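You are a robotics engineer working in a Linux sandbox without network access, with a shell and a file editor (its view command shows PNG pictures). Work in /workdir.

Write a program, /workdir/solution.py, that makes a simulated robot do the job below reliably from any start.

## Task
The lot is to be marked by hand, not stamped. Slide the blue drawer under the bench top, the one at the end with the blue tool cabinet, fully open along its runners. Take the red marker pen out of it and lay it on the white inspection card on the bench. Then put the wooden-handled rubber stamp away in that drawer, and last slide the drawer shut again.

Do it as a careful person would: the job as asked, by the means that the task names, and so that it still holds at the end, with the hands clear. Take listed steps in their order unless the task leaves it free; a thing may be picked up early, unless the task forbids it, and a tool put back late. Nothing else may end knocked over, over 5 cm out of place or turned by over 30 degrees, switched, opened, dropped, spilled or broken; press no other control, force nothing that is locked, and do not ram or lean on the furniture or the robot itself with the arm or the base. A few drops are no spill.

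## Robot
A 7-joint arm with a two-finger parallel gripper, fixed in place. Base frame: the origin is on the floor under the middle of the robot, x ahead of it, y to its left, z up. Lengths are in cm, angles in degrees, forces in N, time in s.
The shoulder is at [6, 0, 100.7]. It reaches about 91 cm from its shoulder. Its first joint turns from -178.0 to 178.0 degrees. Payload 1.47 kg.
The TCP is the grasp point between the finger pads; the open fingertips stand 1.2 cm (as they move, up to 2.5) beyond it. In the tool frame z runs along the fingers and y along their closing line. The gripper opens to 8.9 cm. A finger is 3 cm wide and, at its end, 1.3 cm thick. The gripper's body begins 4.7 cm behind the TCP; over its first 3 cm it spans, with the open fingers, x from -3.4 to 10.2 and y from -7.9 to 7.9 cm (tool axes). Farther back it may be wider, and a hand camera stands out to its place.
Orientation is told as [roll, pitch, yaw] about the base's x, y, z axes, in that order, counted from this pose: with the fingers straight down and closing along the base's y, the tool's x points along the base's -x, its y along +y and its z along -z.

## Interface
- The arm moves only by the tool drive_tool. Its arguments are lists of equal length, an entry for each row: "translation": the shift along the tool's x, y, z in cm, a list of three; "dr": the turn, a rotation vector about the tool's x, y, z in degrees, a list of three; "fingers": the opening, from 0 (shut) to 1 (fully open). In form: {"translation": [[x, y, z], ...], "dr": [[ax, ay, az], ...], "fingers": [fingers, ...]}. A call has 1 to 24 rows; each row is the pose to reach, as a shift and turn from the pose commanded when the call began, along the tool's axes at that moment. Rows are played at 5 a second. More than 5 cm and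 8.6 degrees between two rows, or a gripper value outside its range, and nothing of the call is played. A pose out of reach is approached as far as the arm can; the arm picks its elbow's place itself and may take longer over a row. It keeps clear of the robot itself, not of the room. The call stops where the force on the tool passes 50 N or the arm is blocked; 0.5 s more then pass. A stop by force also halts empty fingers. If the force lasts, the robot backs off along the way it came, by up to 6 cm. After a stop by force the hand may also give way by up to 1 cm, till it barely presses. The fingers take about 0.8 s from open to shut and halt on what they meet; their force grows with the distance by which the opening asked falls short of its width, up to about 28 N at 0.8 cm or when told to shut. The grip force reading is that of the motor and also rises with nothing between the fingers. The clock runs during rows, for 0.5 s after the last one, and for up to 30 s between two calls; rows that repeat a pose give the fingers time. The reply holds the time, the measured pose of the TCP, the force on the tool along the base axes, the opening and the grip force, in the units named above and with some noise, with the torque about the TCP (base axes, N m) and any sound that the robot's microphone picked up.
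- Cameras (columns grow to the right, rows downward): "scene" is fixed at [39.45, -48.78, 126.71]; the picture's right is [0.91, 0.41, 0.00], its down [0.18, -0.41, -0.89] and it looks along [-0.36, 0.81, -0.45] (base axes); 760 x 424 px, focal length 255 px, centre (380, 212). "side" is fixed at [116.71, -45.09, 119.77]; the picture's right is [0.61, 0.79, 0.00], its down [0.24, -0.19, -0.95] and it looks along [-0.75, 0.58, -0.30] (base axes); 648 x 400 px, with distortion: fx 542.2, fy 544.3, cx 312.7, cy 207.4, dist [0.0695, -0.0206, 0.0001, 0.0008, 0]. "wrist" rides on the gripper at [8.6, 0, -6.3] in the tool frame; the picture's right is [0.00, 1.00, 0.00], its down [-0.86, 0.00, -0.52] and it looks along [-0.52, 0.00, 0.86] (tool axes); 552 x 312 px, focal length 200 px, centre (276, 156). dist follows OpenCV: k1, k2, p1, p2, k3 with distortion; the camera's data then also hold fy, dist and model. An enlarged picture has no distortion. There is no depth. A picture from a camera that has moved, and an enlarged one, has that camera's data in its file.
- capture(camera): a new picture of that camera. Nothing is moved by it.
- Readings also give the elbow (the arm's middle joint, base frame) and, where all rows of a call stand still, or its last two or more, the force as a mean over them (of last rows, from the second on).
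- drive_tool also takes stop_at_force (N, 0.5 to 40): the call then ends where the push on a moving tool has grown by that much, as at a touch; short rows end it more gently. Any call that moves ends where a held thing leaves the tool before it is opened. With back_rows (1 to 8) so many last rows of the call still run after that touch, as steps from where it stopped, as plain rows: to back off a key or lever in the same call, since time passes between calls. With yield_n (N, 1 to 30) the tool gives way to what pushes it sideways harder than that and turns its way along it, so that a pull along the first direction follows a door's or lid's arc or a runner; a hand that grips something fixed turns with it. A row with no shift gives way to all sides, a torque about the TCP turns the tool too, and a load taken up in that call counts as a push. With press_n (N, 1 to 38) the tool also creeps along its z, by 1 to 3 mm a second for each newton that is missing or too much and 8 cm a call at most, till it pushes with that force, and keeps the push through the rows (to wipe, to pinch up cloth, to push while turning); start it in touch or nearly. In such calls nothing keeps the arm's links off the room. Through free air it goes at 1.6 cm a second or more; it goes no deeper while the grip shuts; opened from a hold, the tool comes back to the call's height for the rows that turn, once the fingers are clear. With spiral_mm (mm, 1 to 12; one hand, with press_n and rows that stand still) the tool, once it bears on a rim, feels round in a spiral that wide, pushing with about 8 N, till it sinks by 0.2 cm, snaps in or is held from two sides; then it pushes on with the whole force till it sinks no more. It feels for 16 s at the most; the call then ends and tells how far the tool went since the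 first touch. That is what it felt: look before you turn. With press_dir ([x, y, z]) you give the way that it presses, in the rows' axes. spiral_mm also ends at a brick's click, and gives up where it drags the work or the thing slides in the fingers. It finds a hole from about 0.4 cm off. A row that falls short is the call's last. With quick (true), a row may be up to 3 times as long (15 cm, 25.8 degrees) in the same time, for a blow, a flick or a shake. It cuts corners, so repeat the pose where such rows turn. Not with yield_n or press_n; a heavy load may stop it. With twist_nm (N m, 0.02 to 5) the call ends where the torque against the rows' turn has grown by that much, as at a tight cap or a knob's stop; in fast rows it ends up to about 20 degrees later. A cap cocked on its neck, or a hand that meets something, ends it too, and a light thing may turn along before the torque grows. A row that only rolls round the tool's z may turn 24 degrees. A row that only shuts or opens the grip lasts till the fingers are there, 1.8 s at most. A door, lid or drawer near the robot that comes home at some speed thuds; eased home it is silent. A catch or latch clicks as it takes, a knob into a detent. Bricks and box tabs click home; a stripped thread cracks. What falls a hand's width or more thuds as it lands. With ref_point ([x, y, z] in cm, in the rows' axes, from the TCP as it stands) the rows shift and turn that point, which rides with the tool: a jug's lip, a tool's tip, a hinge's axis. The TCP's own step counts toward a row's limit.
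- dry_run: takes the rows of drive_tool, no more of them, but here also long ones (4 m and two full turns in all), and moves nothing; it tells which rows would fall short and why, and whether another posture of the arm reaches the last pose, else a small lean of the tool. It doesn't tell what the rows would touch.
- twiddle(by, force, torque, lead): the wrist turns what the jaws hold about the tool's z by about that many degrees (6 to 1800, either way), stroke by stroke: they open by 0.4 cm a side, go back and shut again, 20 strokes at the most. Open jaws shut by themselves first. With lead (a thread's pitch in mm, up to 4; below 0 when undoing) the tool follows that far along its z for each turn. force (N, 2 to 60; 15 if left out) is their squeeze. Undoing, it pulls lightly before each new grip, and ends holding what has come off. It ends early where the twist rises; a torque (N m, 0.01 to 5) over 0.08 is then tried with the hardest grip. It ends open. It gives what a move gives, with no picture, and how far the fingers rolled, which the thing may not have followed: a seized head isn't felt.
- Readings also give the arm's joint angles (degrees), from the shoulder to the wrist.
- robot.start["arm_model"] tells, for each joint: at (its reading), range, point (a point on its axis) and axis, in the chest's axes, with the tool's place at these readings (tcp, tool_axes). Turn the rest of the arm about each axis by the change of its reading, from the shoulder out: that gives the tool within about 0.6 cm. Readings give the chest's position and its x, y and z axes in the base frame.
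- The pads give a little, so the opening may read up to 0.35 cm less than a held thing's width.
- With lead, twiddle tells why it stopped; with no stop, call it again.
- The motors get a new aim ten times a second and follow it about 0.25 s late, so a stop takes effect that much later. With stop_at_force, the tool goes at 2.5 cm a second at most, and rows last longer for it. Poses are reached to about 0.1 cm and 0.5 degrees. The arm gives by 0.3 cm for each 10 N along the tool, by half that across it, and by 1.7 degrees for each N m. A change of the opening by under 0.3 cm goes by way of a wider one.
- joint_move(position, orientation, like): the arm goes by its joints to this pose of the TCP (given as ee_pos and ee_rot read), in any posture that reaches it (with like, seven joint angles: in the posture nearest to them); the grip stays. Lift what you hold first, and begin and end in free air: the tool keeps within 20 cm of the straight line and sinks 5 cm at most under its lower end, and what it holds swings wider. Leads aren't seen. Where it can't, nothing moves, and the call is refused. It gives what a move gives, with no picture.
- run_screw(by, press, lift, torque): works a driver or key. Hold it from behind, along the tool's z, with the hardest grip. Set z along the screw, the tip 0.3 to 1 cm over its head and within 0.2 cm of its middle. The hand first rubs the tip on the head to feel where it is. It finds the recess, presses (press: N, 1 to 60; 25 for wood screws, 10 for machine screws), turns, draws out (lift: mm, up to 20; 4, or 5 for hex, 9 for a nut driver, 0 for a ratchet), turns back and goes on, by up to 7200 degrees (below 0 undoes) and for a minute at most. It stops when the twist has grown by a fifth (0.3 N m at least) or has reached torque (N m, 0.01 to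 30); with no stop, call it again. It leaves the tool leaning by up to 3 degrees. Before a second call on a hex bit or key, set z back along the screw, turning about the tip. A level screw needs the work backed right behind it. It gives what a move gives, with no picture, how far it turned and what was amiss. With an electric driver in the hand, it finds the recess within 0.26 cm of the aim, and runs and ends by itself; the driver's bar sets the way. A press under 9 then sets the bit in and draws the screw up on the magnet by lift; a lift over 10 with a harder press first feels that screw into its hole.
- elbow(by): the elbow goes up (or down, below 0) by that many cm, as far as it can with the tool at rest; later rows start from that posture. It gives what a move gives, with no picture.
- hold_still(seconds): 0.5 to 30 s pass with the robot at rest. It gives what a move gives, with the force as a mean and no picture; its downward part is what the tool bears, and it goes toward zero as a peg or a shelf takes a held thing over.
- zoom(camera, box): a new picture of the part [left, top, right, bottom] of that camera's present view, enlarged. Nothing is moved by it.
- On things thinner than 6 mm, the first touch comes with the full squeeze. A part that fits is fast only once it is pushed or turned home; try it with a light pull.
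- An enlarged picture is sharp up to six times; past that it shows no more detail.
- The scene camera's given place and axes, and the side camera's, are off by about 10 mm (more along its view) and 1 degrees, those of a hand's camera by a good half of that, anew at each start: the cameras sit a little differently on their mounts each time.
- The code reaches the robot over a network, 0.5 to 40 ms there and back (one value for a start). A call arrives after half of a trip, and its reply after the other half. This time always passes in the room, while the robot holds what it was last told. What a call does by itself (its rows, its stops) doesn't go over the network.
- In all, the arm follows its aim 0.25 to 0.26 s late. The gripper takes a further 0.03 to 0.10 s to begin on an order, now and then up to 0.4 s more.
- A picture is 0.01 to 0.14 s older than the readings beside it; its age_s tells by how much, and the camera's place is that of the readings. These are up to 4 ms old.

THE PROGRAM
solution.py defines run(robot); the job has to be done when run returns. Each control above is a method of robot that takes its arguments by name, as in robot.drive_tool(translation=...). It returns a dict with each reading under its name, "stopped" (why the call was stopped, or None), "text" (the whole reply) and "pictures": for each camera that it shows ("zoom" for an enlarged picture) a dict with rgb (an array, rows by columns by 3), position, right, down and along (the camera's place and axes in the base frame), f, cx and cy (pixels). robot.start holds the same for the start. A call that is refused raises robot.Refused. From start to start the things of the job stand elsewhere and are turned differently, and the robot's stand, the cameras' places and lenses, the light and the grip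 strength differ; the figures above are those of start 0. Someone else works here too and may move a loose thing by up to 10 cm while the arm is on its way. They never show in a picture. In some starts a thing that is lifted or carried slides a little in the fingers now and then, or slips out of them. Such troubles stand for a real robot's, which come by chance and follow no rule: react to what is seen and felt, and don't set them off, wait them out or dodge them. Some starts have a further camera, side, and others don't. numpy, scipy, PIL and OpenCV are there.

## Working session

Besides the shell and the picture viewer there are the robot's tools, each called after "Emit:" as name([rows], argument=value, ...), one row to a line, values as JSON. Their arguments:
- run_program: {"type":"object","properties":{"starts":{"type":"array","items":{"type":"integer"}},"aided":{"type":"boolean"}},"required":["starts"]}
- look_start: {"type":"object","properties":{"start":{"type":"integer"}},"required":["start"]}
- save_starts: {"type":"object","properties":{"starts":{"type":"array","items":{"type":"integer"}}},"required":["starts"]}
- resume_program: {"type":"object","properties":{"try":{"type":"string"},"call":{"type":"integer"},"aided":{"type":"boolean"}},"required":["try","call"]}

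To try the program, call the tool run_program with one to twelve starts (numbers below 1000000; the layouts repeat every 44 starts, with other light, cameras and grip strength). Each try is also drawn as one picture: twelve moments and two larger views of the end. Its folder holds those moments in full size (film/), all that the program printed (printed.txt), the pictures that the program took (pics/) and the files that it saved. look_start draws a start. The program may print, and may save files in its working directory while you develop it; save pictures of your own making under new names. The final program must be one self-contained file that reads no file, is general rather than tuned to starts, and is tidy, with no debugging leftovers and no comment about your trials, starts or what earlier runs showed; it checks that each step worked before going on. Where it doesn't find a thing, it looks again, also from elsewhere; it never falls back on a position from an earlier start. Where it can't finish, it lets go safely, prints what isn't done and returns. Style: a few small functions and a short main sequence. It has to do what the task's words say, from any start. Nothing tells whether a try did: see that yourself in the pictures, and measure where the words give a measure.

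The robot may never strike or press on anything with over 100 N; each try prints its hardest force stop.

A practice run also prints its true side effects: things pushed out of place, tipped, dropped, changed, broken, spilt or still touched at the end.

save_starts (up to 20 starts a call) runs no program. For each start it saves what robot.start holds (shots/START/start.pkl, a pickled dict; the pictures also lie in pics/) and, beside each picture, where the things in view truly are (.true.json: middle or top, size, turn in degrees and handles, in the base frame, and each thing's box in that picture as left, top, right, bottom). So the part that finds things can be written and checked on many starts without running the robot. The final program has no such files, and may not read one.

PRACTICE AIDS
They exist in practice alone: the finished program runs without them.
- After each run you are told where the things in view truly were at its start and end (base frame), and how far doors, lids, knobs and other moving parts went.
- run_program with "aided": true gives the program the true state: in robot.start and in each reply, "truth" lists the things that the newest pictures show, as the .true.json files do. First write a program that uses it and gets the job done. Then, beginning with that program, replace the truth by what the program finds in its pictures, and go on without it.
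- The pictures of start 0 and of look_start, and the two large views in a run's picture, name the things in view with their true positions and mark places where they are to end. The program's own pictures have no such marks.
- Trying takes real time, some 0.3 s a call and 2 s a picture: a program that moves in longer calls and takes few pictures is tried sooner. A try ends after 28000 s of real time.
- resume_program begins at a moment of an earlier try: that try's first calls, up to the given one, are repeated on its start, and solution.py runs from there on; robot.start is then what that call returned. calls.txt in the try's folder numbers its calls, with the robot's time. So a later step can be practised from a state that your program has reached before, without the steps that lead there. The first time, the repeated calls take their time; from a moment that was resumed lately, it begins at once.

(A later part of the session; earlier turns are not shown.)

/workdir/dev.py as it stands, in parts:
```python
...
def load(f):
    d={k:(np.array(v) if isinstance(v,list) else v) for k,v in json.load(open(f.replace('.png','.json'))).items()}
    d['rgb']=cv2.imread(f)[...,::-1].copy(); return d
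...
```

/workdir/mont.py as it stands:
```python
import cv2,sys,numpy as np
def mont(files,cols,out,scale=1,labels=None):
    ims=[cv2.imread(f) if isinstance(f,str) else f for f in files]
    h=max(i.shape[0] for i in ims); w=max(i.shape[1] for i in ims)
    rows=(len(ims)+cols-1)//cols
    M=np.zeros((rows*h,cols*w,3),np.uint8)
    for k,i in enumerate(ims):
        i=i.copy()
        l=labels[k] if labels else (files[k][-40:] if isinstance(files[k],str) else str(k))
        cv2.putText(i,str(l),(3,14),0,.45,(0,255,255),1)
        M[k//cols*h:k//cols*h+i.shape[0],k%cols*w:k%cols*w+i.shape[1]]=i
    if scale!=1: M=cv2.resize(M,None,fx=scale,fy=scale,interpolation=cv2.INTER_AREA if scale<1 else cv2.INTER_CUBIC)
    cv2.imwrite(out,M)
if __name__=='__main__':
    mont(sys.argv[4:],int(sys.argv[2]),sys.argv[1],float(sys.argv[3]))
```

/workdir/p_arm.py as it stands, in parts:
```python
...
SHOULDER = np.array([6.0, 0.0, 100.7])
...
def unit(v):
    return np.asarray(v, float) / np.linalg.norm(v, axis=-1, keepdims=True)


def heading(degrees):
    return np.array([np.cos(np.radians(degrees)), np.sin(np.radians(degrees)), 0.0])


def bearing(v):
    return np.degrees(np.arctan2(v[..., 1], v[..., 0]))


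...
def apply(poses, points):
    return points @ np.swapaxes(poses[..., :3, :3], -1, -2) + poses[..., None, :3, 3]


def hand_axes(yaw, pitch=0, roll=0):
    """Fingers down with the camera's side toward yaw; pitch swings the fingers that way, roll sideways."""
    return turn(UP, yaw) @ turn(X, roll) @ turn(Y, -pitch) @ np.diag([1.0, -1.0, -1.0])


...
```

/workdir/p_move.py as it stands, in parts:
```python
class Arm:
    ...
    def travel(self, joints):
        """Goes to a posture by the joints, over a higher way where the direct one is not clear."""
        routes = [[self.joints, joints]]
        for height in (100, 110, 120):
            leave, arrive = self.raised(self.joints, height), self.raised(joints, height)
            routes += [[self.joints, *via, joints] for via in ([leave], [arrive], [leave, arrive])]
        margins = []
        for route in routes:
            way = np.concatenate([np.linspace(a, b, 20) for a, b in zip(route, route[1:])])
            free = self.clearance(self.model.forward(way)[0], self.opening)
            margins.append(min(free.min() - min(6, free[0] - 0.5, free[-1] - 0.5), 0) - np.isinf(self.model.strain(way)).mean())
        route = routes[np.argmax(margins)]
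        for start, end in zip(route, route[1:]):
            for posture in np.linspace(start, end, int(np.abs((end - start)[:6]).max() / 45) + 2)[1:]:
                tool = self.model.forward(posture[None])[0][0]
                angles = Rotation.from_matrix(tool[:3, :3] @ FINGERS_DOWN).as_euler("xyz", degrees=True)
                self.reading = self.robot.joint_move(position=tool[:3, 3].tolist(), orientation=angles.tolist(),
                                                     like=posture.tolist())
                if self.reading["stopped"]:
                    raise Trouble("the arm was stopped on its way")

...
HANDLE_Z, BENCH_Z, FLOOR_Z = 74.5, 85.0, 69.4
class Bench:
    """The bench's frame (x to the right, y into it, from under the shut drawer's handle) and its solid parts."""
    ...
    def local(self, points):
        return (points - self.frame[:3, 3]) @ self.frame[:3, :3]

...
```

```bash
cd /workdir
cat > p_see.py <<'E'


# ---------------------------------------------------------------- seeing

def project(picture, points):
    offset = points - picture["position"]
    depth = np.maximum(offset @ picture["along"], 1e-3)[..., None]
    return offset @ np.c_[picture["right"], picture["down"]] / depth * picture["f"] + [picture["cx"] - 0.5, picture["cy"] - 0.5]


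def ground(picture, pixels, height):
    """Where the pixels' rays meet the level plane at this height."""
    slopes = (np.asarray(pixels) + 0.5 - [picture["cx"], picture["cy"]]) / picture["f"]
    rays = picture["along"] + slopes @ np.array([picture["right"], picture["down"]])
    return picture["position"] + rays * (height - picture["position"][2]) / np.minimum(rays[..., 2:], -1e-3)


def sample(picture, image, points):
    """The image's values where the points (a grid) show; not a number outside the picture."""
    pixels = project(picture, points).astype(np.float32)
    return cv2.remap(np.float32(image), pixels, None, cv2.INTER_LINEAR, borderValue=[np.nan] * 3)


def level_grid(frame, low, high, height, step):
    """Points on a level rectangle given in the frame; rows run along its y."""
    xs, ys = np.meshgrid(np.arange(low[0], high[0], step), np.arange(low[1], high[1], step))
    return apply(frame, np.stack([xs, ys, np.full_like(xs, height)], -1).reshape(-1, 3)).reshape(*xs.shape, 3)


def blueness(picture):
    red, _, blue = np.float32(picture["rgb"]).transpose(2, 0, 1)
    return (blue - red) / (blue + red + 8)


def bench_inward(pictures):
    """The level direction into the bench: square to its edges and grain, away from the robot."""
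    ends, lengths = [], []
    for picture in pictures:
        lines = cv2.createLineSegmentDetector().detect(cv2.cvtColor(picture["rgb"], cv2.COLOR_RGB2GRAY))[0]
        lines = np.zeros((0, 2, 2)) if lines is None else lines.reshape(-1, 2, 2)
        ends.append(ground(picture, lines, BENCH_Z))
        lengths.append(np.linalg.norm(lines[:, 1] - lines[:, 0], axis=1))
    ends, lengths = np.concatenate(ends), np.concatenate(lengths)
    angles, middles = bearing(ends[:, 1] - ends[:, 0]), ends.mean(1) - SHOULDER
    weights = lengths ** 1.5 * (np.linalg.norm(middles, axis=1) < 130)
    tried = np.arange(0, 180, 0.1)
    votes = weights * np.exp(-((angles - tried[:, None] + 90) % 180 - 90) ** 2 / 2)
    best = votes.sum(1).argmax()
    inward = heading(tried[best] + 90)
    return inward * np.sign(votes[best] @ middles @ inward), votes[best].sum()/ votes.sum(1)[np.abs((tried-tried[best]+90)%180-90)>10].max()


def find_handles(picture, inward):
    """Short bright bars on a blue front with the wooden top above them: their middles and how clear they are."""
    frame = Bench(picture["position"], inward).frame
    grid = level_grid(frame, (-90, 8), (90, 100), HANDLE_Z, 0.25)
    blue = np.nan_to_num(sample(picture, blueness(picture), grid), nan=0)
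    rise = picture["position"][2] - HANDLE_Z
    run = (grid - picture["position"]) @ inward

    def patch(x, y, z, width):
        """Mean blueness of a level strip at this offset from a handle."""
        where = grid + frame[:3, :3] @ [x, y, z]
        return cv2.blur(np.nan_to_num(sample(picture, blueness(picture), where), nan=0), (int(width * 4), 1))

    front = np.min([patch(-5, 3, 1.5, 8), patch(5, 3, 1.5, 8), patch(-14, 0, 0, 4), patch(14, 0, 0, 4), patch(0, 0, -2, 16)], 0)
    others = np.max([patch(-6, 0, 0, 6), patch(0, 0, 0, 6), patch(6, 0, 0, 6), patch(0, 1.4, 8.5, 40)], 0)
    score = np.where(front > 0.1, front - others, 0)
    peaks = (score == ndimage.maximum_filter(score, 61)) & (score > 0.05)
    return list(zip(grid[peaks], score[peaks]))
E
cat > ds.py <<'E'
exec(''.join(open(f).read() for f in ('p_arm.py','p_move.py','p_see.py')))
import pickle,glob,sys,time,re
from mont import mont
np.set_printoptions(precision=2,suppress=True,linewidth=170)
def data(pat='runs/00[67]_*'):
    for f in sorted(glob.glob(pat+'/data.pkl')):
        D=pickle.load(open(f,'rb'))
        if 'mk' not in D: continue
        d=D['truth']['right bench drawer']; inw=-unit(d['axis'])
        b=Bench(np.array(d['handles'][0])+d['now']*inw,inw); b.out=38
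        yield f.split('/')[1],D,b
E
cat > t5.py <<'E'
exec(open('ds.py').read())
for i in range(60):
    s=pickle.load(open(f'shots/{i}/start.pkl','rb')); import json
    d=[t for f in glob.glob(f'shots/{i}/pics/*.true.json') for t in json.load(open(f))['things'] if t['name']=='right bench drawer'][0]
    v,q=bench_inward([s['pictures']['wrist']]); print('%d:%.1f(%.1f)'%(i,(bearing(v)-bearing(-unit(d['axis']))+180)%360-180,q),end=' ')
print()
for n,D,b in data():
    v,q=bench_inward([D['start'],D['top']]); print(n,'%.1f %.1f'%(bearing(b.frame[:3,:3].T@v)-90,q),end=' ')
    for k in ('front1','front-1','h0','h1'):
        if k in D: print('|',k,*[f'{b.local(p)[:2]}{s:.2f}' for p,s in find_handles(D[k],v)],end=' ')
    print()
E
python3 t5.py
```

```text
0:-0.1(5.4) 1:-0.8(18.1) 2:-0.3(17.1) 3:0.3(4.2) 4:0.5(9.6) 5:-0.4(6.9) 6:-0.7(10.6) 7:-0.1(6.2) 8:1.3(4.3) 9:-0.2(12.2) 10:0.3(4.1) 11:-0.3(17.5) 12:-1.1(1.4) 13:0.2(4.3) 14:-0.1(4.3) 15:-0.8(15.0) 16:0.3(18.1) 17:0.9(4.5) 18:-0.7(4.7) 19:-0.2(19.4) 20:-0.5(14.3) 21:0.1(3.9) 22:0.2(6.0) 23:0.2(4.4) 24:0.4(16.7) 25:-0.4(5.0) 26:-0.3(7.0) 27:0.0(14.7) 28:0.2(5.4) 29:0.4(5.7) 30:-0.6(5.0) 31:-0.2(8.2) 32:-133.9(1.4) 33:-0.3(13.2) 34:0.2(4.4) 35:0.3(6.5) 36:0.1(11.4) 37:-0.2(5.9) 38:0.7(15.0) 39:0.1(9.1) 40:0.6(12.8) 41:-0.7(13.0) 42:-0.3(16.5) 43:-0.4(10.0) 44:-0.2(5.1) 45:0.1(18.9) 46:-0.7(13.4) 47:-0.2(3.4) 48:-1.1(4.1) 49:0.0(7.8) 50:-0.1(12.0) 51:-0.6(5.6) 52:-0.2(5.6) 53:0.0(13.6) 54:0.1(6.4) 55:0.0(8.3) 56:-0.3(2.4) 57:0.4(10.9) 58:-0.3(5.1) 59:-0.2(7.9) 
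006_start12 -1.0 2.0 | front1 [ 0.33 -0.83]0.32 | front-1 [-93.53  -0.2 ]0.30 | h0 [ 1.1  -0.41]0.36 | h1 
006_start29 0.4 10.4 | front1 [ 1.07 -0.44]0.23 | front-1 [2.05 0.72]0.25 [-91.95   0.32]0.25 | h0 [ 0.71 -0.9 ]0.28 | h1 
006_start9 -0.2 14.6 | front1 [1.92 0.16]0.25 | front-1 [-0.08 -0.15]0.29 [-91.08   0.66]0.24 | h0 [-0.7  -0.27]0.34 | h1 
007_start0 -0.2 3.8 | front1 [-1.99 -0.05]0.23 | h0 [-0.86 -0.32]0.35 | h1 
007_start1 -0.8 12.3 | front1 [-0.81  0.34]0.33 | h0 [0.96 0.48]0.29 | h1 
007_start10 0.3 3.8 | front1 [-1.98  0.45]0.20 | front-1 [-93.95   0.6 ]0.24 | h0 [ 0.19 -0.33]0.29 | h1 
007_start11 -0.3 11.0 | front1 [ 0.28 -0.74]0.35 | front-1 [-94.91  -0.58]0.35 | h0 [1.26 0.51]0.38 | h1 [1.4  1.24]0.30 
007_start13 0.1 3.1 | front1 [-1.14  0.62]0.25 | h0 [-1.29  0.26]0.30 | h1 [ 0.42 -0.8 ]0.23 
007_start2 -0.3 18.7 | front1 [-1.24 -0.64]0.27 | h0 [ 0.63 -0.62]0.38 | h1 [-1.62 -0.88]0.18 
007_start3 0.4 5.8 | front1 [-1.37  1.15]0.27 | h0 [ 0.13 -0.1 ]0.36 | h1 
007_start4 0.5 9.4 | front1 [-1.15 -0.26]0.37 | front-1 [-93.07   0.01]0.39 | h0 [-0.27 -0.29]0.40 | h1 [ 1.07 -1.76]0.34 
007_start5 -0.4 6.0 | front1 [-2.12 -0.97]0.13 | h0 [-0.51  0.21]0.29 | h1 
007_start6 -0.8 4.2 | front1 [-1.35  0.07]0.22 | h0 [0.4  0.18]0.37 | h1 [-0.73 -3.8 ]0.23 
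007_start7 -0.2 4.6 | front1 [-0.61  0.8 ]0.35 | h0 [0.5  0.16]0.39 | h1 [2.03 0.43]0.35 
007_start8 0.8 5.7 | front1 [2.01 0.17]0.29 | h0 [0.64 0.32]0.31 | h1 
```

```bash
cd /workdir && ls && cat p_arm.py
```

```text
__pycache__
dev.py
ds.py
kin.py
lib0.py
mont.py
p_arm.py
p_data.py
p_move.py
p_probe.py
p_see.py
pics
runs
shots
solution.py
start0
summ.py
t1.py
t2.py
t3.py
t4.py
t5.py
v
import itertools

import cv2
import numpy as np
from scipy import ndimage, optimize
from scipy.spatial.transform import Rotation

# Lengths are in cm and angles in degrees. A pose is a 4x4 matrix in the base frame.
X, Y, UP = np.eye(3)
FINGERS_DOWN = np.diag([-1.0, 1.0, -1.0])
FULL_GAP = 8.85
SHOULDER = np.array([6.0, 0.0, 100.7])
OWN_STAND = [((-14, -11, 0), (17, 20, 74)), ((0, -6, 0), (12, 6, 108)), ((-12, 11, 0), (-5, 19, 160))]


class Trouble(Exception):
    """A step cannot be finished."""


# ---------------------------------------------------------------- geometry

def unit(v):
    return np.asarray(v, float) / np.linalg.norm(v, axis=-1, keepdims=True)


def heading(degrees):
    return np.array([np.cos(np.radians(degrees)), np.sin(np.radians(degrees)), 0.0])


def bearing(v):
    return np.degrees(np.arctan2(v[..., 1], v[..., 0]))


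def turn(axis, degrees):
    return Rotation.from_rotvec(unit(axis) * degrees, degrees=True).as_matrix()


def pose(place, axes=np.eye(3)):
    result = np.eye(4)
    result[:3, :3], result[:3, 3] = axes, place
    return result


def shifted(poses, by):
    result = np.array(poses)
    result[..., :3, 3] += by
    return result


def backed(poses, distance):
    """The poses drawn back along the fingers."""
    return shifted(poses, -distance * poses[..., :3, 2])


def apply(poses, points):
    return points @ np.swapaxes(poses[..., :3, :3], -1, -2) + poses[..., None, :3, 3]


def hand_axes(yaw, pitch=0, roll=0):
    """Fingers down with the camera's side toward yaw; pitch swings the fingers that way, roll sideways."""
    return turn(UP, yaw) @ turn(X, roll) @ turn(Y, -pitch) @ np.diag([1.0, -1.0, -1.0])


def between(start, end, share):
    """The poses that share of the way along straight moves from start to end."""
    spin = Rotation.from_matrix(np.swapaxes(start[..., :3, :3], -1, -2) @ end[..., :3, :3]).as_rotvec()
    result = start + share * (end - start)
    result[..., :3, :3] = start[..., :3, :3] @ Rotation.from_rotvec(share * spin).as_matrix()
    return result


def box_distance(points, boxes):
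    """Distance of each point from the nearest box (low corner, high corner); negative inside."""
    nearest = np.inf
    for low, high in boxes:
        outside = np.maximum(np.subtract(low, points), points - high)
        nearest = np.minimum(nearest, np.linalg.norm(np.maximum(outside, 0), axis=-1) + np.minimum(outside.max(-1), 0))
    return nearest


def box_edges(low, high, step):
    """Points along the edges of a box."""
    ticks = [np.linspace(a, b, int(np.ceil((b - a) / step)) + 1) for a, b in zip(low, high)]
    points = np.array(list(itertools.product(*ticks)))
    return points[((points == low) | (points == high)).sum(1) >= 2]


def finger_reach(gap):
    """How far the fingertips stand beyond the TCP at this opening."""
    return np.sqrt(5.47 ** 2 - (gap / 2 - 0.95) ** 2) - 3.0


def hand_outline(gap):
    """Points on the fingers, their links, the gripper's body, the camera and the wrist, in the tool frame."""
    tip, link = finger_reach(gap), min(7.9, gap / 2 + 4.0)
    parts = [((-1.5, gap / 2, tip - 4), (1.5, gap / 2 + 1.35, tip), 1.4), ((-1.2, 0, -8), (1.2, link, tip - 4.2), 2),
             ((-3.4, 0, -9), (3.4, 4.0, -4.7), 2.5), ((-3.4, 0, -15), (3.4, 5.6, -9), 3),
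             ((7, 0, -8), (10.2, 1.6, -4.7), 4), ((-4, 0, -27), (4, 4, -15), 4)]
    half = np.concatenate([box_edges(*part) for part in parts])
    return np.concatenate([half, half[half[:, 1] > 0] * [1, -1, 1]])


# ---------------------------------------------------------------- the arm

class Kinematics:
    """Predicts the arm's postures for many candidate paths at once."""

    def __init__(self, start):
        model, chest = start["arm_model"], np.array(start["chest position"])
        self.zero, (self.low, self.high) = np.array(model["at"]), np.transpose(model["range"])
        self.points, self.axes = model["point"] + chest, unit(model["axis"])
        self.tool = pose(model["tcp"] + chest, np.transpose(model["tool_axes"]))

    def forward(self, joints):
        """The tool's poses, and the places and axes of the joints."""
        link, places, axes = np.tile(np.eye(4), (len(joints), 1, 1)), [], []
        for point, axis, angles in zip(self.points, self.axes, np.radians(joints - self.zero).T):
            places.append(link[:, :3, :3] @ point + link[:, :3, 3])
            axes.append(link[:, :3, :3] @ axis)
            link[:, :3, :3] = link[:, :3, :3] @ Rotation.from_rotvec(angles[:, None] * axis).as_matrix()
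            link[:, :3, 3] = places[-1] - link[:, :3, :3] @ point
        return link @ self.tool, np.stack(places, 1), np.stack(axes, 1)

    def inverse(self, joints, goals, rounds, freedom=np.ones(7)):
        """The nearest postures that reach the goals, and by how much they miss."""
        for _ in range(rounds):
            tools, places, axes = self.forward(joints)
            spin = Rotation.from_matrix(goals[:, :3, :3] @ np.swapaxes(tools[:, :3, :3], 1, 2)).as_rotvec()
            error = np.c_[(goals - tools)[:, :3, 3] / 30, spin]
            effect = np.concatenate([np.cross(axes, tools[:, None, :3, 3] - places) / 30, axes], 2) * freedom[:, None]
            gain = np.linalg.solve(np.swapaxes(effect, 1, 2) @ effect + 1e-4 * np.eye(6), error[..., None])
            step = np.degrees(effect @ gain)[..., 0] * freedom
            joints = np.clip(joints + step / np.maximum(1, np.abs(step).max(1, keepdims=True) / 20), self.low, self.high)
        return joints, 30 * np.linalg.norm(error, axis=1)

    def elbow_up(self, goals, swivel=0):
        """Postures with the elbow high that reach the goals."""
        azimuth = bearing(goals[:, :3, 3] - 20 * goals[:, :3, 2] - SHOULDER)
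        joints = np.tile([0.0, 15, swivel, 95, 0, 60, 0], (len(goals), 1))
        joints[:, 0] = azimuth - swivel / 2
        twist = np.swapaxes(self.forward(joints)[0], 1, 2)[:, :3, :3] @ goals[:, :3, :3]
        joints[:, 6] = np.degrees(np.arctan2(twist[:, 1, 0] - twist[:, 0, 1], twist[:, 0, 0] + twist[:, 1, 1]))
        return self.inverse(joints, goals, 25, np.array([1, 1, 0.15, 1, 1, 1, 1]))[0]

    def strain(self, joints):
        """Grows near joint limits, full stretch, a low elbow and the robot's own stand; infinite beyond them."""
        tools, places, _ = self.forward(joints)
        spine = np.concatenate([apply(tools, np.array([[0, 0, 0], [6, 0, -6], [0, 0, -12], [0, 0, -25]])),
                                places[:, 3:5], places[:, 3:5].mean(1, keepdims=True)], 1)
        slack = np.c_[(np.minimum(joints - self.low, self.high - joints) - 3) / 25, (joints[:, 3] - 27) / 25,
                      (box_distance(spine, OWN_STAND) - 7) / 8, (places[:, 3, 2] - 97) / 15]
        return np.where(slack.min(1) > 0, (np.clip(1 - slack, 0, 1) ** 2).sum(1), np.inf)

    def follow(self, joints, paths):
        """The worst strain along each path of straight moves, begun in these postures."""
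        worst = np.where(self.inverse(joints, paths[:, 0], 1)[1] < 0.5, self.strain(joints), np.inf)
        joints = joints.copy()
        for leg in range(paths.shape[1] - 1):
            start, end = paths[:, leg], paths[:, leg + 1]
            steps = int(np.abs((end - start)[:, :3] * [30, 30, 30, 1]).max() / 5) + 1
            for share in np.arange(1, steps + 1) / steps:
                alive = np.isfinite(worst)
                if not alive.any():
                    return worst
                moved, miss = self.inverse(joints[alive], between(start[alive], end[alive], share), 4)
                smooth = (miss < 0.2) & (np.abs(moved - joints[alive]).max(1) < 50)
                worst[alive] = np.maximum(worst[alive], np.where(smooth, self.strain(moved), np.inf))
                joints[alive] = moved
        return worst

    def choose(self, paths, costs):
        """The index of the best path and the posture to begin it in, or None where none can be followed."""
        usable = np.flatnonzero(np.isfinite(costs))
        best = (np.inf, None)
        for swivel in (0, -45, 45) if len(usable) else ():
            joints = self.elbow_up(paths[usable, 0], swivel)
            totals = self.follow(joints, paths[usable]) + np.asarray(costs)[usable] + abs(swivel) / 150
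            if totals.min() < best[0]:
                best = (totals.min(), (usable[totals.argmin()], joints[totals.argmin()]))
        self.last_cost = best[0]
        return best[1]
```

```bash
cd /workdir && cat p_move.py p_see.py && cat ds.py t3.py p_data.py dev.py mont.py summ.py
```

```text
class Arm:
    """The robot with its latest readings and what is known of the room around it."""

    def __init__(self, robot):
        self.robot, self.reading = robot, robot.start
        self.model = Kinematics(robot.start)
        self.opening = FULL_GAP
        self.bench = None

    @property
    def tool(self):
        spin = Rotation.from_euler("xyz", self.reading["ee_rot"], degrees=True).as_matrix()
        return pose(self.reading["ee_pos"], spin @ FINGERS_DOWN)

    @property
    def joints(self):
        return np.array(self.reading["joint angles"], float)

    @property
    def gap(self):
        return self.reading["finger_gap"]

    def clearance(self, tools, gap):
        """How far the hand stays from the furniture in these poses."""
        points = apply(tools, hand_outline(gap))
        return (self.bench.distance(points) if self.bench else points[..., 2] - 97).min(-1)

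    def line(self, goal, step=3.0, **options):
        """Moves straight to the goal; tells whether it got there without a stop."""
        while True:
            rest = np.linalg.inv(self.tool) @ goal
            spin = Rotation.from_matrix(rest[:3, :3]).as_rotvec(degrees=True)
            rows = int(max(np.linalg.norm(rest[:3, 3]) / step, np.linalg.norm(spin) / 6)) + 1
            shares = np.arange(1, min(rows, 24) + 1)[:, None] / rows
            self.reading = self.robot.drive_tool(translation=(shares * rest[:3, 3]).tolist(), dr=(shares * spin).tolist(),
                                                 fingers=[min(1.0, self.opening / FULL_GAP)] * len(shares), **options)
            if self.reading["stopped"] or rows <= 24:
                return not self.reading["stopped"]

    def fingers(self, opening, **options):
        self.opening = opening
        self.reading = self.robot.drive_tool(translation=[[0, 0, 0]] * 2, dr=[[0, 0, 0]] * 2,
                                             fingers=[min(1.0, opening / FULL_GAP)] * 2, **options)

    def raised(self, joints, height):
        """A posture like this one with the hand higher and nearer to the shoulder."""
        tool = self.model.forward(joints[None])[0]
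        offset = (tool[0, :3, 3] - SHOULDER) * [1, 1, 0]
        pull = max(0, np.linalg.norm(offset) - 55) * 0.6 * unit(offset)
        return self.model.inverse(joints[None], shifted(tool, max(0, height - tool[0, 2, 3]) * UP - pull), 20)[0][0]

    def travel(self, joints):
        """Goes to a posture by the joints, over a higher way where the direct one is not clear."""
        routes = [[self.joints, joints]]
        for height in (100, 110, 120):
            leave, arrive = self.raised(self.joints, height), self.raised(joints, height)
            routes += [[self.joints, *via, joints] for via in ([leave], [arrive], [leave, arrive])]
        margins = []
        for route in routes:
            way = np.concatenate([np.linspace(a, b, 20) for a, b in zip(route, route[1:])])
            free = self.clearance(self.model.forward(way)[0], self.opening)
            margins.append(min(free.min() - min(6, free[0] - 0.5, free[-1] - 0.5), 0) - np.isinf(self.model.strain(way)).mean())
        route = routes[np.argmax(margins)]
        for start, end in zip(route, route[1:]):
            for posture in np.linspace(start, end, int(np.abs((end - start)[:6]).max() / 45) + 2)[1:]:
                tool = self.model.forward(posture[None])[0][0]
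                angles = Rotation.from_matrix(tool[:3, :3] @ FINGERS_DOWN).as_euler("xyz", degrees=True)
                self.reading = self.robot.joint_move(position=tool[:3, 3].tolist(), orientation=angles.tolist(),
                                                     like=posture.tolist())
                if self.reading["stopped"]:
                    raise Trouble("the arm was stopped on its way")

    def view(self, eye, target, wide=None):
        """Brings the hand camera to the eye, or near it, with the target just above the fingers in its picture."""
        tools, costs = [], []
        for pull, spin in itertools.product((0, 0.1, 0.2, 0.35), range(0, 360, 20)):
            place = eye + pull * (SHOULDER - eye) * [1, 1, 0]
            along = unit(target - place)
            right = turn(along, spin) @ unit(np.cross(along, UP + 1e-3 * X))
            tools.append(pose(place, np.c_[right, np.cross(along, right), along] @ turn(X, -8)) @ np.linalg.inv(CAMERA))
            costs.append(8 * pull + (0.5 * right[2] ** 2 if wide is None else 1.5 - 1.5 * (right @ wide) ** 2))
        tools = np.array(tools)
        effort = Rotation.from_matrix(self.tool[:3, :3].T @ tools[:, :3, :3]).magnitude() / 10
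        choice = self.model.choose(tools[:, None], np.where(self.clearance(tools, self.opening) > 3, costs + effort, np.inf))
        if choice:
            self.travel(choice[1])
        return bool(choice)


CAMERA = pose((8.6, 0, -6.3), turn(Y, -31.2) @ turn(UP, 90))
HANDLE_Z, BENCH_Z, FLOOR_Z = 74.5, 85.0, 69.4


class Bench:
    """The bench's frame (x to the right, y into it, from under the shut drawer's handle) and its solid parts."""

    def __init__(self, handle, inward):
        self.frame = pose(handle * [1, 1, 0], np.c_[np.cross(inward, UP), inward, UP])
        self.out = 0.0

    def point(self, x, y, z):
        return self.frame[:3] @ [x, y, z, 1]

    def local(self, points):
        return (points - self.frame[:3, 3]) @ self.frame[:3, :3]

    def distance(self, points):
        front = 3 - self.out
        solids = [((-150, 1.4, 80.5), (42, 80, BENCH_Z)), ((-150, 50, 80), (42, 80, 110)), ((45, -5, 0), (130, 80, 100)),
                  ((-24, front, 65), (24, front + 1.8, 80.5)), ((-23, front, 65), (23, 50, FLOOR_Z)),
                  ((-24, front, 65), (-22.3, 50, 79.5)), ((22.3, front, 65), (24, 50, 79.5))]
        return box_distance(self.local(points), solids)


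def handle_grasp(arm, goal):
    """A grasp on the handle that lasts as far toward the goal as possible: its pose, posture and reach."""
    bench = arm.bench
    options = list(itertools.product((0, 180), (35, 42, 50, 58, 66), range(-45, 46, 15), (-5, 0, 5)))
    grasps = bench.frame @ np.array([backed(pose((along, -bench.out, HANDLE_Z), turn(X, tilt) @ hand_axes(side, swing)), 1.2)
                                     for side, tilt, swing, along in options])
    awkward = np.array([(swing / 60) ** 2 + (along / 12) ** 2 + (tilt - 58) ** 2 / 2000 for _, tilt, swing, along in options])
    begin, free = bench.out, arm.clearance(grasps, 3.6)
    for share in (1, 0.75, 0.5, 0.25):
        bench.out = reach = begin + share * (goal - begin)
        ends = shifted(grasps, (begin - reach) * bench.frame[:3, 1])
        least = np.minimum(free, arm.clearance(ends, 3.6))
        bench.out = begin
        paths = np.stack([backed(grasps, 7), grasps, ends, backed(ends, 6)], 1)
        choice = arm.model.choose(paths, np.where(least > 0.1, awkward + np.maximum(0, 0.8 - least), np.inf))
        if choice:
            print('handle', options[choice[0]], share, least[choice[0]], arm.model.last_cost)
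            return grasps[choice[0]], choice[1], reach
    raise Trouble("the drawer's handle is out of reach")


# ---------------------------------------------------------------- seeing

def project(picture, points):
    offset = points - picture["position"]
    depth = np.maximum(offset @ picture["along"], 1e-3)[..., None]
    return offset @ np.c_[picture["right"], picture["down"]] / depth * picture["f"] + [picture["cx"] - 0.5, picture["cy"] - 0.5]


def ground(picture, pixels, height):
    """Where the pixels' rays meet the level plane at this height."""
    slopes = (np.asarray(pixels) + 0.5 - [picture["cx"], picture["cy"]]) / picture["f"]
    rays = picture["along"] + slopes @ np.array([picture["right"], picture["down"]])
    return picture["position"] + rays * (height - picture["position"][2]) / np.minimum(rays[..., 2:], -1e-3)


def sample(picture, image, points):
    """The image's values where the points (a grid) show; not a number outside the picture."""
    pixels = project(picture, points).astype(np.float32)
    return cv2.remap(np.float32(image), pixels, None, cv2.INTER_LINEAR, borderValue=[np.nan] * 3)


def level_grid(frame, low, high, height, step):
    """Points on a level rectangle given in the frame; rows run along its y."""
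    xs, ys = np.meshgrid(np.arange(low[0], high[0], step), np.arange(low[1], high[1], step))
    return apply(frame, np.stack([xs, ys, np.full_like(xs, height)], -1).reshape(-1, 3)).reshape(*xs.shape, 3)


def blueness(picture):
    red, _, blue = np.float32(picture["rgb"]).transpose(2, 0, 1)
    return (blue - red) / (blue + red + 8)


def bench_inward(pictures):
    """The level direction into the bench: square to its edges and grain, away from the robot."""
    ends, lengths = [], []
    for picture in pictures:
        lines = cv2.createLineSegmentDetector().detect(cv2.cvtColor(picture["rgb"], cv2.COLOR_RGB2GRAY))[0]
        lines = np.zeros((0, 2, 2)) if lines is None else lines.reshape(-1, 2, 2)
        ends.append(ground(picture, lines, BENCH_Z))
        lengths.append(np.linalg.norm(lines[:, 1] - lines[:, 0], axis=1))
    ends, lengths = np.concatenate(ends), np.concatenate(lengths)
    angles, middles = bearing(ends[:, 1] - ends[:, 0]), ends.mean(1) - SHOULDER
    weights = lengths ** 1.5 * (np.linalg.norm(middles, axis=1) < 130)
    tried = np.arange(0, 180, 0.1)
    votes = weights * np.exp(-((angles - tried[:, None] + 90) % 180 - 90) ** 2 / 2)
    best = votes.sum(1).argmax()
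    inward = heading(tried[best] + 90)
    return inward * np.sign(votes[best] @ middles @ inward), votes[best].sum()/ votes.sum(1)[np.abs((tried-tried[best]+90)%180-90)>10].max()


def find_handles(picture, inward):
    """Short bright bars on a blue front with the wooden top above them: their middles and how clear they are."""
    frame = Bench(picture["position"], inward).frame
    grid = level_grid(frame, (-90, 8), (90, 100), HANDLE_Z, 0.25)
    blue = np.nan_to_num(sample(picture, blueness(picture), grid), nan=0)
    rise = picture["position"][2] - HANDLE_Z
    run = (grid - picture["position"]) @ inward

    def patch(x, y, z, width):
        """Mean blueness of a level strip at this offset from a handle."""
        where = grid + frame[:3, :3] @ [x, y, z]
        return cv2.blur(np.nan_to_num(sample(picture, blueness(picture), where), nan=0), (int(width * 4), 1))

    front = np.min([patch(-5, 3, 1.5, 8), patch(5, 3, 1.5, 8), patch(-14, 0, 0, 4), patch(14, 0, 0, 4), patch(0, 0, -2, 16)], 0)
    others = np.max([patch(-6, 0, 0, 6), patch(0, 0, 0, 6), patch(6, 0, 0, 6), patch(0, 1.4, 8.5, 40)], 0)
    score = np.where(front > 0.1, front - others, 0)
    peaks = (score == ndimage.maximum_filter(score, 61)) & (score > 0.05)
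    return list(zip(grid[peaks], score[peaks]))
exec(''.join(open(f).read() for f in ('p_arm.py','p_move.py','p_see.py')))
import pickle,glob,sys,time,re
from mont import mont
np.set_printoptions(precision=2,suppress=True,linewidth=170)
def data(pat='runs/00[67]_*'):
    for f in sorted(glob.glob(pat+'/data.pkl')):
        D=pickle.load(open(f,'rb'))
        if 'mk' not in D: continue
        d=D['truth']['right bench drawer']; inw=-unit(d['axis'])
        b=Bench(np.array(d['handles'][0])+d['now']*inw,inw); b.out=38
        yield f.split('/')[1],D,b
exec(open('p_arm.py').read()+open('p_move.py').read())
import pickle,json,glob,time,types
np.set_printoptions(precision=1,suppress=True,linewidth=160)
def truth(i):
    th={}
    for f in glob.glob(f'shots/{i}/pics/*.true.json'):
        for t in json.load(open(f))['things']: th[t['name']]=t
    return th
def mkarm(i):
    a=Arm(types.SimpleNamespace(start=pickle.load(open(f'shots/{i}/start.pkl','rb')))); d=truth(i)['right bench drawer']
    a.bench=Bench(np.array(d['handles'][0]),-unit(d['axis'])); return a
if __name__=='__main__':
  for i in (0,1,2,9,10,17,29,33,39):
    a=mkarm(i); print(i)
    for goal in (38.5,0):
        while abs(a.bench.out-goal)>.1:
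            g,q,a.bench.out=handle_grasp(a,goal); print('   ',q,a.bench.out)

import pickle
def run(robot):
    np.set_printoptions(precision=1,suppress=True,linewidth=160)
    arm=Arm(robot); D={'start':robot.start['pictures']['wrist']}; T={}
    def note(r):
        for t in r.get('truth',[]): T[t['name']]=t
        return r
    note(robot.start)
    def cap(tag):
        D[tag]=note(robot.capture(camera='wrist'))['pictures']['wrist']; return D[tag]
    def zoom(tag,pic,P,k):
        d=P-pic['position']; u=276+pic['f']*(d@pic['right'])/(d@pic['along']); v=156+pic['f']*(d@pic['down'])/(d@pic['along'])
        w,h=276/k,156/k; u=np.clip(u,w,552-w); v=np.clip(v,h,312-h)
        D[tag]=note(robot.zoom(camera='wrist',box=[u-w,v-h,u+w,v+h]))['pictures']['zoom']
    try:
        arm.fingers(0)
        az=bearing(arm.tool[:3,3]-SHOULDER)
        arm.view(SHOULDER+42*heading(az)+20*UP, SHOULDER+55*heading(az)-15*UP); cap('top')
        d=T['right bench drawer']; b=arm.bench=Bench(np.array(d['handles'][0]),-unit(d['axis']))
        r,inw=b.frame[:3,0],b.frame[:3,1]
        for s in (1,-1):
            eye=SHOULDER+s*36*r+6*UP
            if abs(bearing(s*r))<100 and arm.view(eye,eye+50*inw-32*UP,r): cap('front%d'%s)
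        for tag,e in (('b0',(-26,0,124)),('b1',(6,0,124))):
            if arm.view(b.point(*e),b.point(e[0],20,85),r):
                p=cap(tag); zoom(tag+'z',p,np.array(T['rubber stamp']['centre']),5)
        for tag,e in (('h0',(0,-18,98)),('h1',(0,-26,80))):
            if arm.view(b.point(*e),b.point(0,0,74.5)): cap(tag)
        while b.out<37.5:
            g,q,reach=handle_grasp(arm,38.5)
            arm.fingers(3.6); arm.travel(q); cap('pre')
            arm.line(g,2,stop_at_force=6)
            arm.fingers(0,yield_n=3); p0=arm.tool[:3,3]; 
            arm.line(shifted(arm.tool,-(reach-b.out-3)*inw),2,yield_n=5)
            arm.line(shifted(arm.tool,-4*inw),1,stop_at_force=10)
            b.out+=(p0-arm.tool[:3,3])@inw
            arm.fingers(3.6); arm.line(backed(arm.tool,6))
        arm.fingers(0)
        if arm.view(b.point(-4,-20,108),b.point(0,-20,69.4)): cap('in')
        m=np.array(T['marker pen']['centre'])
        if arm.view(m+25*UP+8*inw,m): cap('mk')
        for t in T.values():
            if 'pen' in t['name']: print('TRUE',t['name'],b.local(np.array(t.get('centre',t.get('top')))),(t.get('yaw',0)-bearing(r)+180)%360-180,t.get('now',''))
    finally:
        D['truth']=T; pickle.dump(D,open('data.pkl','wb'))
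import json,cv2,numpy as np
np.set_printoptions(precision=2,suppress=True,linewidth=160)
def load(f):
    d={k:(np.array(v) if isinstance(v,list) else v) for k,v in json.load(open(f.replace('.png','.json'))).items()}
    d['rgb']=cv2.imread(f)[...,::-1].copy(); return d
def proj(pic,P):
    d=np.asarray(P,float)-pic['position']; w=np.maximum(d@pic['along'],1e-3)
    return np.stack([pic['cx']+pic['f']*(d@pic['right'])/w,pic['cy']+pic['f']*(d@pic['down'])/w],-1)
def box(im,pic,lo,hi,col,s=1):
    import itertools
    C=np.array(list(itertools.product(*zip(lo,hi))),float)
    for i in range(8):
        for j in range(i):
            if bin(i^j).count('1')==1:
                u=(proj(pic,np.linspace(C[i],C[j],2))*s).round().astype(int); cv2.line(im,tuple(u[0]),tuple(u[1]),col,1,cv2.LINE_AA)
import cv2,sys,numpy as np
def mont(files,cols,out,scale=1,labels=None):
    ims=[cv2.imread(f) if isinstance(f,str) else f for f in files]
    h=max(i.shape[0] for i in ims); w=max(i.shape[1] for i in ims)
    rows=(len(ims)+cols-1)//cols
    M=np.zeros((rows*h,cols*w,3),np.uint8)
    for k,i in enumerate(ims):
        i=i.copy()
        l=labels[k] if labels else (files[k][-40:] if isinstance(files[k],str) else str(k))
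        cv2.putText(i,str(l),(3,14),0,.45,(0,255,255),1)
        M[k//cols*h:k//cols*h+i.shape[0],k%cols*w:k%cols*w+i.shape[1]]=i
    if scale!=1: M=cv2.resize(M,None,fx=scale,fy=scale,interpolation=cv2.INTER_AREA if scale<1 else cv2.INTER_CUBIC)
    cv2.imwrite(out,M)
if __name__=='__main__':
    mont(sys.argv[4:],int(sys.argv[2]),sys.argv[1],float(sys.argv[3]))
import pickle,json,glob,os
for i in sorted(int(x) for x in os.listdir('shots')):
    s=pickle.load(open(f'shots/{i}/start.pkl','rb'))
    th={}
    for f in glob.glob(f'shots/{i}/pics/*.true.json'):
        for t in json.load(open(f))['things']: th[t['name']]=t
    print(i,s['ee_pos'],s['ee_rot'],s['chest position'],list(s['pictures']), s['pictures']['scene']['position'])
    for n,t in th.items():
        print('     ',n,{k:v for k,v in t.items() if k not in('name','box','moves','tilt')})
```

```bash
cd /workdir && ls runs && cat t4.py && python3 - <<'E'
exec(open('ds.py').read())
for n,D,b in data():
    print(n, list(D.keys()))
    break
for k,t in D['truth'].items(): print(k,{a:v for a,v in t.items() if a!='box'})
ims=[D[k]['rgb'][...,::-1] for k in D if k!='truth']
mont(ims,3,'v/a.png',1,[k for k in D if k!='truth'])
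E
```

```text
004_start0
005_start0
006_start1
006_start12
006_start29
006_start9
007_start0
007_start1
007_start10
007_start11
007_start13
007_start2
007_start3
007_start4
007_start5
007_start6
007_start7
007_start8
008_start0
009_start0
import pickle,sys; from mont import mont
D=pickle.load(open(sys.argv[1]+'/data.pkl','rb')); K=[k for k in D if k!='truth']
mont([D[k]['rgb'][...,::-1] for k in K],3,'v/a.png',1,K)
006_start12 ['start', 'top', 'front1', 'front-1', 'b0', 'b0z', 'b1', 'b1z', 'h0', 'h1', 'pre', 'in', 'mk', 'truth']
right bench drawer {'name': 'right bench drawer', 'centre': [27.2, 53.4, 72.6], 'handles': [[41.3, 39.3, 74.5]], 'moves': 'slides', 'axis': [0.71, -0.71, 0.0], 'now': 38.0, 'shut_open': [0.0, 38.0]}
inspection card {'name': 'inspection card', 'centre': [-2.2, 69.5, 85.1], 'size': [12.7, 7.6, 0.2], 'yaw': 120.0, 'tilt': 0, 'foot_top_z': [84.9, 85.3]}
rubber stamp {'name': 'rubber stamp', 'centre': [13.0, 75.4, 88.9], 'size': [6.2, 3.2, 7.8], 'yaw': -55.0, 'tilt': 0, 'foot_top_z': [85.0, 92.8], 'handles': [[13.0, 75.4, 91.1]]}
marker pen {'name': 'marker pen', 'centre': [31.8, 45.9, 70.3], 'size': [13.5, 2.0, 1.8], 'yaw': 50.0, 'tilt': 0, 'foot_top_z': [69.4, 71.2]}
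bench drawer right {'name': 'bench drawer right', 'top': [22.6, 58.0, 69.4], 'size': [42.0, 36.0], 'yaw': 45.0}
pen {'name': 'pen', 'centre': [27.5, 50.1, 69.9], 'size': [14.2, 1.2, 1.0], 'yaw': 37.0, 'tilt': 0, 'foot_top_z': [69.4, 70.4]}
ruler {'name': 'ruler', 'centre': [20.5, 60.1, 69.5], 'size': [31.2, 3.4, 0.3], 'yaw': 47.0, 'tilt': 0, 'foot_top_z': [69.4, 69.7]}
masking tape {'name': 'masking tape', 'centre': [38.9, 58.7, 70.6], 'size': [11.2, 11.2, 2.5], 'yaw': 45.0, 'tilt': 0, 'foot_top_z': [69.4, 71.9]}
insulating tape {'name': 'insulating tape', 'centre': [5.0, 57.3, 70.3], 'size': [6.2, 6.2, 1.9], 'yaw': 45.0, 'tilt': 0, 'foot_top_z': [69.4, 71.3]}
```

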